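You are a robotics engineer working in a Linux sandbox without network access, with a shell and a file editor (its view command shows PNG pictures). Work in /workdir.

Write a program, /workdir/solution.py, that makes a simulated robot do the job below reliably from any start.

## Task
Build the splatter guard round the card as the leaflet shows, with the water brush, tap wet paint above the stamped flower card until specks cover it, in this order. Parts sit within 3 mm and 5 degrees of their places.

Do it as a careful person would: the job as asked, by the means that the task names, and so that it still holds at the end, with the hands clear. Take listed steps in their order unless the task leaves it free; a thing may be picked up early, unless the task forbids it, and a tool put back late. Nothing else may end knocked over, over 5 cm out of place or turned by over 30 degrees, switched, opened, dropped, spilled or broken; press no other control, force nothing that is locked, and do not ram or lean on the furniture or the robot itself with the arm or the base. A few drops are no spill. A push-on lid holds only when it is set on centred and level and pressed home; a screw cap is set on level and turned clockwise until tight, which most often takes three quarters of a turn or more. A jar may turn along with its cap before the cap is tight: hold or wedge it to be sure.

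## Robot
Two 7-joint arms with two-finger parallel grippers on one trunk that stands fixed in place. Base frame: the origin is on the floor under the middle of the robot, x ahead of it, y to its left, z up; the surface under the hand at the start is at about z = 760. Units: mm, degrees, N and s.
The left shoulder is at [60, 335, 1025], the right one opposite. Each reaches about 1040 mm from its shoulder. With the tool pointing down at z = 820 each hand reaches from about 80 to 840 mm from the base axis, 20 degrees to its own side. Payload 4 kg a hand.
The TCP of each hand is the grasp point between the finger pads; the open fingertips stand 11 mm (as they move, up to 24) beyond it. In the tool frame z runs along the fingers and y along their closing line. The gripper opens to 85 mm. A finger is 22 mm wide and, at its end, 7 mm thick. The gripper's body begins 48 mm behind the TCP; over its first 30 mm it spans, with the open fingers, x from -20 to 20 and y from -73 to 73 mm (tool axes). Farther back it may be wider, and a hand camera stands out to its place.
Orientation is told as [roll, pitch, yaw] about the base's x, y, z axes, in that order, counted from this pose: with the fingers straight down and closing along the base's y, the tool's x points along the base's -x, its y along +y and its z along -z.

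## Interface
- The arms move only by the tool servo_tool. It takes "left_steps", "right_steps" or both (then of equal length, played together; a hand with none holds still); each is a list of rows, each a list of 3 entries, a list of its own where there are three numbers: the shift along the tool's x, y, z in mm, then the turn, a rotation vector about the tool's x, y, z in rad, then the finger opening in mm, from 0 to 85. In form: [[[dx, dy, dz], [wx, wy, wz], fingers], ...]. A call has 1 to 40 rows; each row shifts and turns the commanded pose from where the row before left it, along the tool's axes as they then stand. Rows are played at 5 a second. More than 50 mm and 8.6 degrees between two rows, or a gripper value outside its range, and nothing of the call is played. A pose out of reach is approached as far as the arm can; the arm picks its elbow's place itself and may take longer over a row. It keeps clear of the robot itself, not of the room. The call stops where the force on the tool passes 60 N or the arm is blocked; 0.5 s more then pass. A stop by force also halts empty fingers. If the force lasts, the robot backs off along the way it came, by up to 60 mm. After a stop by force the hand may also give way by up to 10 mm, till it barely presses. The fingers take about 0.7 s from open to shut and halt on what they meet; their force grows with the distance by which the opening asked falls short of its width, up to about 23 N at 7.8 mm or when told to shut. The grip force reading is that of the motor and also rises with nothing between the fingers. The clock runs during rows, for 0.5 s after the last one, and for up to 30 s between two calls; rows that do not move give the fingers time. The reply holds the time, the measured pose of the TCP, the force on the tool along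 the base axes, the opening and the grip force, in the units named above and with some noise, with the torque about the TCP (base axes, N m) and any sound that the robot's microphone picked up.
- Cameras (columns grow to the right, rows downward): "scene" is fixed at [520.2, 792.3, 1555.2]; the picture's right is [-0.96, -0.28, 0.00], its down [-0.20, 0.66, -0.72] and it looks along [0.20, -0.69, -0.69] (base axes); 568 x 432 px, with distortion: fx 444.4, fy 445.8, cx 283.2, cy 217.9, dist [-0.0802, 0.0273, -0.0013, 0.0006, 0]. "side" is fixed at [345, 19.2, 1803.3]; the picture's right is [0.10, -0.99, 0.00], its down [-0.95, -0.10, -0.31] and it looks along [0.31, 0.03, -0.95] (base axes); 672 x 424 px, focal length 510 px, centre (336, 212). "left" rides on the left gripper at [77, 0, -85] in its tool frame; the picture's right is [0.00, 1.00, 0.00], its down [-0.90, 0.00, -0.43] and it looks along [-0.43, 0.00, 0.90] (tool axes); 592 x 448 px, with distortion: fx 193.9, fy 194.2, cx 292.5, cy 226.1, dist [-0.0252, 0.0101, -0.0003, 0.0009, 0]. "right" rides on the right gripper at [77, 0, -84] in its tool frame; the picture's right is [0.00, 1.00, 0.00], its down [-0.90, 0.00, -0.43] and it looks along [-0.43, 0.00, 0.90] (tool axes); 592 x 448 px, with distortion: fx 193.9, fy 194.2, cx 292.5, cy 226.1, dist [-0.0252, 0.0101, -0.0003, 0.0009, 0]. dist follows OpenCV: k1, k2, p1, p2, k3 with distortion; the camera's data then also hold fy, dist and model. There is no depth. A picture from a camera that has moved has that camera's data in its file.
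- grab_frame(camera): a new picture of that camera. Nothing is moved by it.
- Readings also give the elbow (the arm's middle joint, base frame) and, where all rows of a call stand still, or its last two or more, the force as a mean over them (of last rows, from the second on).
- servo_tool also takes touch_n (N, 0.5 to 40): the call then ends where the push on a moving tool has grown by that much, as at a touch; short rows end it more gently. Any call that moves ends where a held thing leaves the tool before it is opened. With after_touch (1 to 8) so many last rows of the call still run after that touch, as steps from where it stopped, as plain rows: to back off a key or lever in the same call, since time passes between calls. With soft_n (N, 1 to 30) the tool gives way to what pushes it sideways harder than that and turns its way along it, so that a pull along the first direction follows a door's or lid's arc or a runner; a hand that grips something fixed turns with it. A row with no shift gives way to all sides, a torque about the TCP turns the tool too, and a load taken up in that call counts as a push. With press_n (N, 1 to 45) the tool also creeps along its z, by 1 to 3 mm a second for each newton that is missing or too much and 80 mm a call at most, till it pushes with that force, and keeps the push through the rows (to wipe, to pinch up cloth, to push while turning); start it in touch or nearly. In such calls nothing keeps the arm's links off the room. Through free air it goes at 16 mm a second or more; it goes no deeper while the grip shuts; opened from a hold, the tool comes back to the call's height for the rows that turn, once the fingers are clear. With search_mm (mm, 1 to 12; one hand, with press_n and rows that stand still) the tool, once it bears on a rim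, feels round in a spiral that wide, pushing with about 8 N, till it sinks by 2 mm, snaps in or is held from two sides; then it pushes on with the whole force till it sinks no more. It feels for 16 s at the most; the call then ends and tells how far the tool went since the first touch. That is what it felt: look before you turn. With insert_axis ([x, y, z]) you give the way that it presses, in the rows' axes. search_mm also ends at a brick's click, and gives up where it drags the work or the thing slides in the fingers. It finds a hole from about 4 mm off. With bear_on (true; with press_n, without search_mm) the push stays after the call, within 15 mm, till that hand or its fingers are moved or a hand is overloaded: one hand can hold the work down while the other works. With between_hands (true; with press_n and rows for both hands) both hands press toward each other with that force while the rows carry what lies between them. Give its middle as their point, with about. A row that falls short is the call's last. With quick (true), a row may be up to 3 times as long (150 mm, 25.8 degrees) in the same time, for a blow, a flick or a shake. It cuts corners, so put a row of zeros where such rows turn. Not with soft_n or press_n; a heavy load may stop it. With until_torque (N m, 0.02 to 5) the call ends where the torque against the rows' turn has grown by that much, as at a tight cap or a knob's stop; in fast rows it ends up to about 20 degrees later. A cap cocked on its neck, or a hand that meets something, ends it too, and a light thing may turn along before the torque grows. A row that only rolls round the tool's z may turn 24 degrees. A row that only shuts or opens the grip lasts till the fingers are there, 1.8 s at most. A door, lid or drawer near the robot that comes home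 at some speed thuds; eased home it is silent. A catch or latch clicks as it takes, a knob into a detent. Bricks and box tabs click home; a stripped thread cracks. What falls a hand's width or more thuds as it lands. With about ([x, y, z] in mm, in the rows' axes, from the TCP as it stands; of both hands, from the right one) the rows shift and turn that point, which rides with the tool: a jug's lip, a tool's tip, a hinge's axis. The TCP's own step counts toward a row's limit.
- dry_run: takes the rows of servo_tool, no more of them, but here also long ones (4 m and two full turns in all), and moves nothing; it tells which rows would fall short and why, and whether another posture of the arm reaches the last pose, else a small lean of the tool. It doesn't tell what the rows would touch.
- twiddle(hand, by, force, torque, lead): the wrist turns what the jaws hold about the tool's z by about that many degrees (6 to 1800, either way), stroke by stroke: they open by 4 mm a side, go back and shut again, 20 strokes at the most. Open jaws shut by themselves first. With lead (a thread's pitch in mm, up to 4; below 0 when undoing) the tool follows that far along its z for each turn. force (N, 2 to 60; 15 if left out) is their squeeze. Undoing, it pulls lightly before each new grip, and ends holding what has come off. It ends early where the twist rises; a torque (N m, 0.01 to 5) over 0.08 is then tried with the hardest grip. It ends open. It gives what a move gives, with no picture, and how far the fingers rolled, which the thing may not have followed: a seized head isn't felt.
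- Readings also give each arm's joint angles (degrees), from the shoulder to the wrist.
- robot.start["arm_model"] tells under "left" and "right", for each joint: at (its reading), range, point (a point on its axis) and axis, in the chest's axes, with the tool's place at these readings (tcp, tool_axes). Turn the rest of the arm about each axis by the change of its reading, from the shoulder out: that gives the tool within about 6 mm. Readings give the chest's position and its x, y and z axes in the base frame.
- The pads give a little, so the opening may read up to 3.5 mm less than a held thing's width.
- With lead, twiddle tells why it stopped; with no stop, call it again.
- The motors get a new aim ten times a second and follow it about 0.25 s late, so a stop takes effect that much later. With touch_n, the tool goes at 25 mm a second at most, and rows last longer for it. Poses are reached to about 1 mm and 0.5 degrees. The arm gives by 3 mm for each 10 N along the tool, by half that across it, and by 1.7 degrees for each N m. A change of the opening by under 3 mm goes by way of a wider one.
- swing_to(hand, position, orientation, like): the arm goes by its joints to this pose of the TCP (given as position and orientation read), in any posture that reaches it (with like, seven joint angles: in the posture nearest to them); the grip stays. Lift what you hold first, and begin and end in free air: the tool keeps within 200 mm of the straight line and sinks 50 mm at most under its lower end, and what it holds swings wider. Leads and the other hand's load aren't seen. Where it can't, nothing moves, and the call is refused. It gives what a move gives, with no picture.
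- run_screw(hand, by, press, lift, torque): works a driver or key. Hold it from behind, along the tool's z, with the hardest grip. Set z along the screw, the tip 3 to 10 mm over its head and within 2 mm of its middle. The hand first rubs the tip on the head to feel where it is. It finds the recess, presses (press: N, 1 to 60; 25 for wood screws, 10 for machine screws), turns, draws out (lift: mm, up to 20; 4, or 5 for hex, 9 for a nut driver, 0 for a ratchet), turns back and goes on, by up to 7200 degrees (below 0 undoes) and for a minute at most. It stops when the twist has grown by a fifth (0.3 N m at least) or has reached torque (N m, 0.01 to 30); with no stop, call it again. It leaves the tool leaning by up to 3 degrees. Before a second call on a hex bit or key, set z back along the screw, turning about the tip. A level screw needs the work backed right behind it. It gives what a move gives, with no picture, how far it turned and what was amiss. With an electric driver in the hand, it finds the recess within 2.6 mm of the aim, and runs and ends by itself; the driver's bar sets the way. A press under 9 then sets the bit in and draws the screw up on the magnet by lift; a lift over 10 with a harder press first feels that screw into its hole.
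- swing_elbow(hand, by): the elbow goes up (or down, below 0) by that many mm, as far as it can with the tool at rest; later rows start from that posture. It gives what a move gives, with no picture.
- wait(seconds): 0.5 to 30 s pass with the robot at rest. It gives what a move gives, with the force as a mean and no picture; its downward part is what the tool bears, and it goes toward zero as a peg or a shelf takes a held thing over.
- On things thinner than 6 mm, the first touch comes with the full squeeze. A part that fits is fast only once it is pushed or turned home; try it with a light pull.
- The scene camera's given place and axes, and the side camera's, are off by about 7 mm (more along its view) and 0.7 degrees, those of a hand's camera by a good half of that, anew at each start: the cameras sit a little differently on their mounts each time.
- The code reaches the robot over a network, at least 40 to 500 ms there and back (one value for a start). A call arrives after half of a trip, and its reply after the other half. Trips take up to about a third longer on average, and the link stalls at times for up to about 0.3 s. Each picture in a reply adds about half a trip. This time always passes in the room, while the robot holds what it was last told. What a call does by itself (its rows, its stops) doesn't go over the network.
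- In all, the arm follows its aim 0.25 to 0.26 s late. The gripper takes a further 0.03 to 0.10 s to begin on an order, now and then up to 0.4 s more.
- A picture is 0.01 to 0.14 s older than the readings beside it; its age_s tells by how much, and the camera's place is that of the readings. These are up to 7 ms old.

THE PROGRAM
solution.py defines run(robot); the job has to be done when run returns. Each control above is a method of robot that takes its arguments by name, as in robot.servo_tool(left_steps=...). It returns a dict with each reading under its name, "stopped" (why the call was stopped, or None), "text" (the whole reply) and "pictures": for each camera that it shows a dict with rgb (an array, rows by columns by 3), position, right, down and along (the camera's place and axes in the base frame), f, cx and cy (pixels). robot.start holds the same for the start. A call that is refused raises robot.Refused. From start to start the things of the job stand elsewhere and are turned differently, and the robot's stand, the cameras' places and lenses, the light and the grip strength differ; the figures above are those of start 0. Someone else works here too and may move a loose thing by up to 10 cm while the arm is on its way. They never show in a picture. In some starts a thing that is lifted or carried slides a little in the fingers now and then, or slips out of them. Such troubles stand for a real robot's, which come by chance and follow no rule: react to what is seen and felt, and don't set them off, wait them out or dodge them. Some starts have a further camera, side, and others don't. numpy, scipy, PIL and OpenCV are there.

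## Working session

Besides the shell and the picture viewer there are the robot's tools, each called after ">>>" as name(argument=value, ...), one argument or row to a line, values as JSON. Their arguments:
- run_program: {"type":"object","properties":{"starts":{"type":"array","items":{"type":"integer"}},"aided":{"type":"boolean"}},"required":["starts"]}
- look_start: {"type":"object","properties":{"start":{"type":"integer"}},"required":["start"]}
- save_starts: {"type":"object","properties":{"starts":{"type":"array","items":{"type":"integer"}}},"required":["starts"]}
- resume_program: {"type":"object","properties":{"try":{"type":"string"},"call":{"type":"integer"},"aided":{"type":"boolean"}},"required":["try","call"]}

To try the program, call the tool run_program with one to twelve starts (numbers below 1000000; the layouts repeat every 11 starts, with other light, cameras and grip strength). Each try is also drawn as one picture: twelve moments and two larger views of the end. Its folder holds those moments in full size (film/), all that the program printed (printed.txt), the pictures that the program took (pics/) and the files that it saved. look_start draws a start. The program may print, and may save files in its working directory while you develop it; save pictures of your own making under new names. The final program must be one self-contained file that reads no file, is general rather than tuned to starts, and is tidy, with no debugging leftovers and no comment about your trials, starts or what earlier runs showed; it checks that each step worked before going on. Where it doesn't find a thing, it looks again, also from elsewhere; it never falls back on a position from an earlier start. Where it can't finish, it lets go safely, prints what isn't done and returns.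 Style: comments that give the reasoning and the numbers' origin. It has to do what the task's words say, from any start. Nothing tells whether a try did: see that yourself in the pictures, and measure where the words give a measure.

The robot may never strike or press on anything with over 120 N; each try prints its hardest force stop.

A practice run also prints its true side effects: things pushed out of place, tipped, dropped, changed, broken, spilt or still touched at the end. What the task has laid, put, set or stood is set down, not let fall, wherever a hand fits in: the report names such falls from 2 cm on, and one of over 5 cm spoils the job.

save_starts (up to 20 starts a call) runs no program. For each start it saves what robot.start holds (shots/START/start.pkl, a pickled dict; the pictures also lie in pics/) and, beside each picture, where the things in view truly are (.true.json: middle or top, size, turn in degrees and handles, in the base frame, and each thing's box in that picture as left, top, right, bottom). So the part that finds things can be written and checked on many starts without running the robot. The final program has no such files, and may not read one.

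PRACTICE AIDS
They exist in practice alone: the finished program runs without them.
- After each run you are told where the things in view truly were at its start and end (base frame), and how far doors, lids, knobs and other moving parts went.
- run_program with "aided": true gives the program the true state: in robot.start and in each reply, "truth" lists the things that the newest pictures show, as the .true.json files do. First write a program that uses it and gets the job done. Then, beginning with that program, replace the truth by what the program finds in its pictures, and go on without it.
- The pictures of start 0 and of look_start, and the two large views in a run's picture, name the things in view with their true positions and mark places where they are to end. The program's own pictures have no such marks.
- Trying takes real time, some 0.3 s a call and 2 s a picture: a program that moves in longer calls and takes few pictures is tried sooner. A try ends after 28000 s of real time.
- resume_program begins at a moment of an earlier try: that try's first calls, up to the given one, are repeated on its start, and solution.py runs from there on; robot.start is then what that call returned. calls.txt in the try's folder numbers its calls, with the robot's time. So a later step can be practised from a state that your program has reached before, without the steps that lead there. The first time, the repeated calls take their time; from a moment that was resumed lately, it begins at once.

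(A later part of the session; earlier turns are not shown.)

```bash
cd /workdir && cat > dev/t_pinch.py <<'E'
import re,glob,numpy as np,collections
F=[];P=[];N=collections.Counter()
for d in sorted(glob.glob('/workdir/runs/07[2-7]_start*')+glob.glob('/workdir/runs/08[0-3]_start*')):
    try: L=open(d+'/log.txt').read().split('\n')
    except: continue
    f=None;n=0;seq=[]
    for l in L:
        if l.startswith('  before'): f=float(l.split()[-1])
        elif "'quick'" in l and f is not None:
            F.append((f,'left the tool' in l)); f=None
        if l.startswith('  pinch left'):
            a=l.split(); seq.append((float(a[2]),float(a[3])))
        if l.startswith('  pinch right') and seq:
            P.append(seq); N[len(seq)]+=1; seq=[]
F=np.array(F)
for lo,hi in ((0,3.5),(3.5,4.25),(4.25,5),(5,5.75),(5.75,6.5),(6.5,8),(8,20)):
    m=(F[:,0]>=lo)&(F[:,0]<hi); print(lo,hi,m.sum(),F[m,1].sum())
print(N)
for s in P:
    if len(s)>=4: print(s)
E
python3 dev/t_pinch.py; ls runs/076_start132 | head -40; grep -n "specks\|before\|blot\|drop" runs/076_start132/log.txt | cut -c1-160
```

```text
0 3.5 0 0.0
3.5 4.25 35 1.0
4.25 5 111 0.0
5 5.75 157 2.0
5.75 6.5 75 0.0
6.5 8 17 0.0
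8 20 3 0.0
Counter({1: 356, 2: 104, 3: 63, 4: 29, 5: 4})
[(10.76, 4.2), (10.5, 4.4), (10.3, 6.7), (10.54, 7.1)]
[(11.56, 4.5), (11.36, 7.0), (11.66, 6.8), (11.8, 4.4)]
[(11.58, 6.7), (11.8, 4.0), (11.5, 3.7), (11.14, 5.0), (11.14, 6.0)]
[(11.14, 8.4), (11.72, 3.4), (11.3, 9.3), (11.8, 3.8)]
[(11.46, 7.3), (11.8, 33.8), (11.8, 3.6), (11.42, 6.0)]
[(11.42, 8.4), (11.8, 4.4), (11.58, 4.3), (11.34, 5.6)]
[(11.34, 8.2), (11.8, 3.9), (11.48, 6.6), (11.7, 4.1)]
[(11.42, 8.6), (11.8, 3.9), (11.48, 7.3), (11.8, 3.2)]
[(11.0, 4.4), (10.78, 7.2), (11.12, 7.1), (11.44, 4.7)]
[(11.4, 6.8), (11.66, 4.1), (11.38, 6.9), (11.66, 5.0)]
[(11.4, 8.9), (11.8, 3.4), (11.38, 7.4), (11.76, 4.9)]
[(11.54, 8.7), (11.8, 4.1), (11.52, 8.6), (11.8, 40.0)]
[(11.8, 4.5), (11.6, 9.4), (11.8, 39.5), (11.8, 14.6)]
[(11.4, 3.3), (10.96, 4.0), (10.66, 4.4), (10.44, 4.2)]
[(11.4, 6.5), (11.6, 8.5), (11.8, 24.9), (11.8, 4.7)]
[(11.26, 3.9), (10.94, 7.2), (11.28, 3.4), (10.86, 7.0)]
[(11.4, 2.9), (10.88, 4.5), (10.68, 3.6), (10.3, 5.8)]
[(10.88, 7.2), (11.22, 3.8), (10.88, 7.0), (11.18, 4.1)]
[(11.18, 4.1), (10.9, 6.7), (11.14, 7.2), (11.48, 4.4)]
[(11.38, 3.7), (11.02, 6.8), (11.28, 7.0), (11.58, 4.8)]
[(11.38, 7.5), (11.78, 26.8), (11.8, 3.1), (11.32, 4.9)]
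[(11.32, 8.1), (11.8, 3.4), (11.38, 7.6), (11.8, 4.1)]
[(11.4, 2.9), (10.88, 7.0), (11.18, 3.2), (10.72, 6.7), (10.96, 5.8)]
[(11.4, 7.4), (11.78, 3.1), (11.3, 6.9), (11.58, 3.1), (11.1, 5.2)]
[(11.26, 7.5), (11.66, 3.7), (11.3, 7.8), (11.76, 3.7)]
[(11.3, 4.3), (11.06, 4.3), (11.06, 7.9), (11.54, 3.2), (11.08, 5.3)]
[(11.68, 4.2), (11.42, 3.9), (11.1, 7.3), (11.46, 4.9)]
[(10.6, 4.1), (10.32, 6.6), (10.54, 7.3), (10.9, 4.4)]
[(11.46, 3.4), (11.04, 7.1), (11.36, 3.9), (11.04, 5.2)]
[(11.04, 6.7), (11.28, 4.0), (10.98, 7.3), (11.34, 5.7)]
[(10.72, 7.2), (11.06, 3.7), (10.7, 7.0), (11.0, 4.2)]
[(11.06, 4.2), (10.8, 7.4), (11.18, 6.8), (11.44, 4.7)]
[(11.44, 6.9), (11.72, 3.0), (11.22, 6.5), (11.42, 5.1)]
calls.txt
card110.png
card143.png
card183.png
card217.png
card255.png
card286.png
card324.png
film
film.png
load_31.state
log.txt
new110.npy
new143.npy
new183.npy
new217.npy
new255.npy
new286.npy
new324.npy
p001.pkl
p002.pkl
p004.pkl
p005.pkl
p007.pkl
p008.pkl
p010.pkl
p011.pkl
p013.pkl
p014.pkl
p016.pkl
p017.pkl
p019.pkl
p020.pkl
p022.pkl
p023.pkl
p025.pkl
p027.pkl
p029.pkl
p031.pkl
p035.pkl
158:  before (array([-0.8 ,  0.52, -0.28]), array([100.24,   1.2 ,  -0.29])) 6.2
168:  specks 21 new 21 mid [48.  2.] sd [24. 14.] cells [[0, 0, 0, 0, 1, 0], [0, 0, 0, 3, 9, 4], [0, 0, 0, 2, 1, 1]] shares [[7, 9, 9, 9, 9, 0], [4, 9, 9, 9, 9,
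209:  before (array([-1.14,  0.51, -0.06]), array([100.57,  -1.1 ,   0.79])) 6.5
219:  specks 51 new 31 mid [-47. -20.] sd [23. 19.] cells [[1, 10, 6, 1, 1, 0], [1, 5, 4, 3, 9, 3], [0, 2, 1, 2, 1, 1]] shares [[6, 9, 9, 9, 9, 0], [3, 9, 9, 9,
268:  before (array([-0.42,  0.02,  0.25]), array([100.45,   0.16,  -2.28])) 5.8
278:  specks 81 new 30 mid [-8. -5.] sd [37. 20.] cells [[2, 11, 7, 5, 6, 0], [1, 5, 12, 4, 11, 5], [0, 3, 4, 3, 1, 1]] shares [[6, 9, 9, 9, 9, 0], [3, 9, 9, 9,
322:  before (array([-1.07,  0.03, -1.38]), array([100.96,   0.88,  -0.28])) 6.8
332:  specks 88 new 10 mid [39.  4.] sd [46. 18.] cells [[1, 11, 7, 6, 6, 0], [0, 9, 12, 3, 13, 5], [0, 3, 4, 3, 3, 2]] shares [[7, 9, 9, 9, 9, 0], [4, 9, 9, 9,
379:  before (array([ 0.15,  0.12, -0.09]), array([101.25,  -0.85,   0.08])) 9.9
389:  specks 120 new 37 mid [-33. -12.] sd [36. 21.] cells [[1, 19, 14, 6, 7, 0], [0, 11, 15, 4, 13, 7], [0, 7, 6, 5, 3, 2]] shares [[7, 9, 9, 9, 9, 0], [4, 9, 
428:  before (array([-0.47,  0.4 , -0.56]), array([101.18,  -0.14,  -0.07])) 9.9
438:  specks 143 new 27 mid [7. 0.] sd [40. 17.] cells [[3, 18, 15, 8, 9, 0], [0, 11, 17, 8, 15, 9], [0, 9, 8, 8, 3, 2]] shares [[6, 9, 9, 9, 9, 0], [3, 9, 9, 9
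485:  before (array([ 0.19, -0.19, -1.16]), array([101.06,   0.24,  -3.75])) 11.6
495:  specks 152 new 17 mid [30. -9.] sd [32. 20.] cells [[2, 18, 14, 10, 11, 0], [0, 13, 18, 9, 16, 9], [0, 9, 8, 9, 3, 3]] shares [[6, 9, 9, 8, 8, 0], [3, 9, 
```

```bash
cd /workdir && python3 - <<'E'
import cv2,numpy as np,glob
fs=sorted(glob.glob('runs/076_start132/card*.png'))
im=np.hstack([cv2.imread(f) for f in fs[3:]])
cv2.imwrite('view/a.png',im); print(im.shape)
E
cat runs/076_start132/printed.txt | tail; grep -n "pinch\|ease" runs/076_start132/log.txt | tail -40 | cut -c1-150
```

```text
(625, 1700, 3)
74:  pinch right 11.4 5.4 12.2
86:  pinch left 11.4 3.4 13.4
88:  pinch left 10.98 6.3 13.4
101:  pinch right 10.98 7.5 11.8
110:  pinch left 10.98 6.1 13.2
121:  pinch right 10.98 12.9 11.9
125:  pinch left 0 6.2
146:  pinch right 10.98 7.5 12.1
154:  pinch left 10.98 6.0 13.0
178:  pinch right 10.98 5.3 12.0
186:  pinch left 10.98 6.9 13.4
188:  pinch left 11.26 4.9 13.4
197:  pinch right 11.26 3.5 12.2
201:  pinch left 0 5.8
228:  pinch right 11.26 5.7 12.0
237:  pinch left 11.26 5.4 12.9
245:  pinch right 11.26 4.1 12.2
251:  pinch left 0 6.8
289:  pinch right 11.26 6.8 12.8
297:  pinch left 11.26 3.9 13.0
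299:  pinch left 10.94 7.2 13.0
301:  pinch left 11.28 3.4 13.0
303:  pinch left 10.86 7.0 13.0
310:  pinch right 11.16 5.3 12.0
314:  pinch left 0 6.2
342:  pinch right 11.16 6.6 12.3
351:  pinch left 11.16 5.8 13.2
358:  pinch right 11.16 6.7 12.1
362:  pinch left 0 9.7
399:  pinch right 11.16 6.2 12.1
407:  pinch left 11.16 4.2 13.1
409:  pinch left 10.9 5.4 13.1
416:  pinch right 10.9 4.5 11.8
420:  pinch left 0 9.1
447:  pinch right 10.9 6.1 12.4
456:  pinch left 10.9 5.6 13.4
464:  pinch right 10.9 6.0 11.8
468:  pinch left 0 11.1
```

View /workdir/view/a.png

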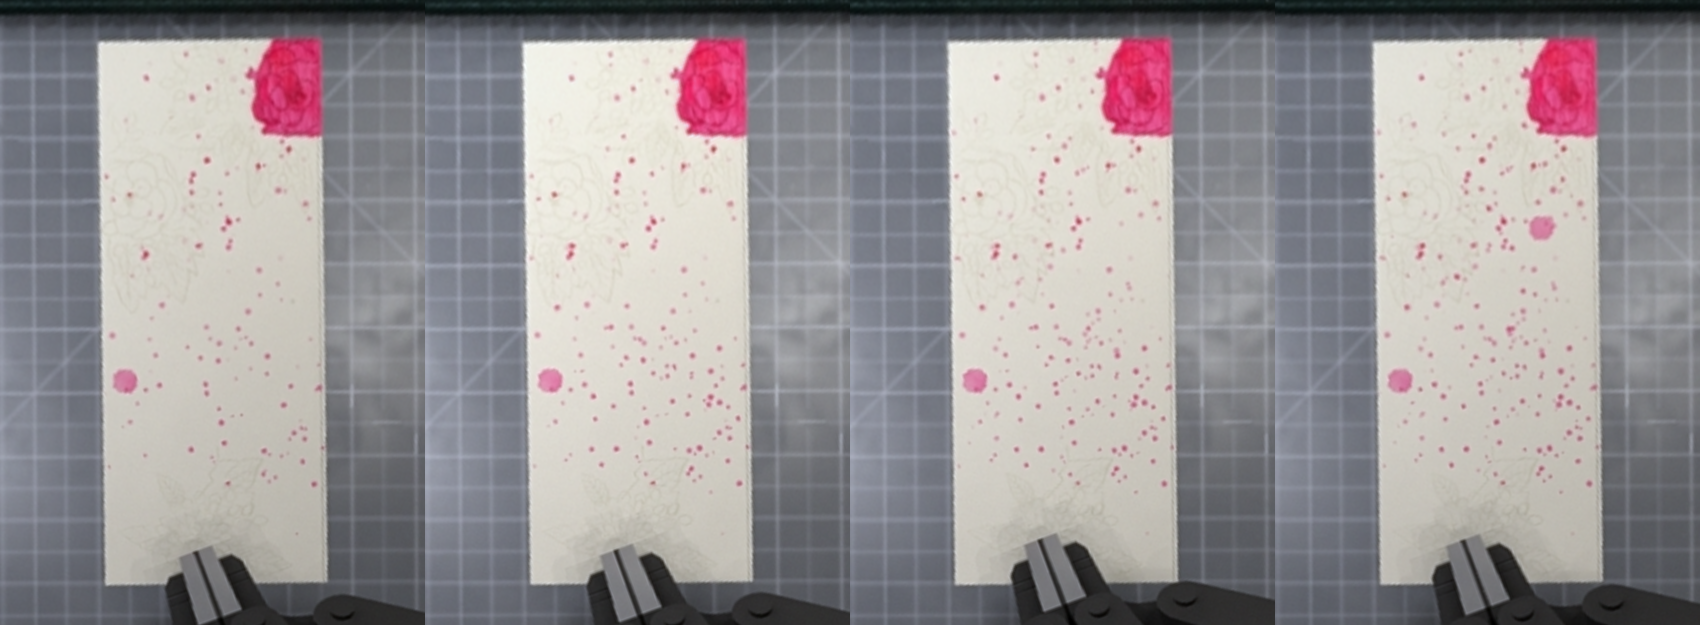

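```bash
cd /workdir && cat runs/089_start267/printed.txt; grep -h -n "side" runs/083_start246/log.txt | cut -c1-230; cat dev/t_abs.py dev/t_sits2.py
```

```text
Done: finding the things.
Done: building the guard.
Done: spattering the card.
Done: the last check of the guard.
202:===== left side
203:SAVED left_side call 114
246:  sits left side [ 0.3  -0.18  0.67  0.79  0.06  0.08] 0.9 TRUE 
247:  off left side 0.66 True
248:===== right side
249:SAVED right_side call 138
303:  sits right side [ 1.16 -0.03 -0.28  0.49 -0.03  0.15] 0.86 TRUE 
304:  off right side 1.49 True
431:  sits left side [-0.72 -0.46  0.95  0.24 -0.09  0.03] 0.84 TRUE 
432:  off left side 1.11 True
434:  sits right side [-0.07 -0.59 -0.25 -0.47 -0.13  0.17] 0.84 TRUE 
435:  off right side 0.62 True
782:  sits left side [-0.7  -0.45  1.44  0.19 -0.13 -0.14] 0.84 TRUE 
783:  off left side 1.53 True
785:  sits right side [-0.54 -0.43  0.02 -0.47 -0.13  0.01] 0.83 TRUE 
786:  off right side 0.61 True
exec(open('/workdir/dev/common.py').read())
import re
V=lambda l:np.array(re.search(r'\[(.*?)\]',l)[1].replace(',',' ').split(),float)
for d in sorted(glob.glob(f'/workdir/runs/{sys.argv[1]}_start*')):
    f=glob.glob(d+'/bar_*.state')
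    if not f: continue
    home=state(f[0])[0]['rest']['home']; o=[]
    for l in open(d+'/log.txt'):
        if l.startswith('plan rod'): o.append(l.split('rpy')[1][:18])
        if l.startswith('  guard ['): g=V(l)
        if l.startswith('  right sees'): both=float(l.split()[-1])>.35
        if l.startswith('  drift'): dr=V(l); T=home@nudge(g if both else dr)
        if l.startswith('  sits bar'): o.append((T@PLACES['bar']@nudge(V(l)))[:2,3].round(1))
    S=home@nudge(dr); print(d[-3:],'home',home[:2,3].round(1),round(heading(home[:3,0]),2),'steady',S[:2,3].round(1),round(heading(S[:3,0]),2),*o)
exec(open('/workdir/dev/common.py').read())
import re
from multiprocessing import Pool
V=lambda l:np.array(re.search(r'\[(.*?)\]',l)[1].replace(',',' ').split(),float)
def log(*a): pass
KNOB=Shape("knob","greenish",3).solid((-104,-3.4,-3.4),(92,3.4,3.4)).barrel(X,92,104,9).rim(103.5*X,X,8.5,n=24).rim(92*X,-X,8.5,n=24)
def one(d):
    L=open(d+'/log.txt').read().split('\n'); R=os.path.basename(d); out=[]; st=None; pics={}
    for l in L:
        if l.startswith('SAVED'): w=l.split(); st=f'{d}/{w[1]}_{w[3]}.state'
        m=re.match(r'#(\d+) pic (\w+)',l)
        if m: pics[m[2]]=int(m[1])
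        if l.startswith('  guard ['): g=V(l)
        if l.startswith('  right sees'): rs=V(l)*(float(l.split()[-1])>.35)
        if l.startswith('  sits bar') and st:
            s,E=state(st); rail=s['rest']['home']@nudge(g); P=[pic(R,pics[h],E) for h in OTHER]
            P[1].stated=rail@inv(rail@shift(*rs))@P[1].stated
            scr=[(rail,RAIL.cores)]+[(rail@PLACES[k],STEPS[k][0].cores) for k in STEPS if k!='bar']
            T=seat=rail@PLACES['bar']; slid=[T@shift(x) for x in range(-18,19,6)]
            e=[refit(KNOB,U,[U@shift(x) for x in range(-18,19,6)],P,(3,.7,.7,.1,.1,.1),scr,U[:3,:3]) for U in (T,T@turn(Z,180))]
            x=[apply(inv(T),U[:3,3])[0] for U,_ in e]; tr=''
            if P[0].truth:
                c=[t['centre'] for p in P for t in p.truth if 'rod' in t['name']]
                if c: tr=f' T{apply(inv(seat),c[0])[0]:.1f}'
            out.append(f"| {V(l)[0]:.1f}>{np.mean(x):.1f}{tr} ({x[0]:.1f} {e[0][1]:.2f},{x[1]:.1f} {e[1][1]:.2f})")
    return R,out
with Pool(8) as p:
    for o in p.map(one,sorted(glob.glob('/workdir/runs/07[27]_start*'))): print(o[0],*o[1])
```

```bash
cd /workdir && cmp solution.py old/final_089.py && df -h /workdir | tail -1
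```

```text
/dev/vda        252G   15G   67G  19% /
```

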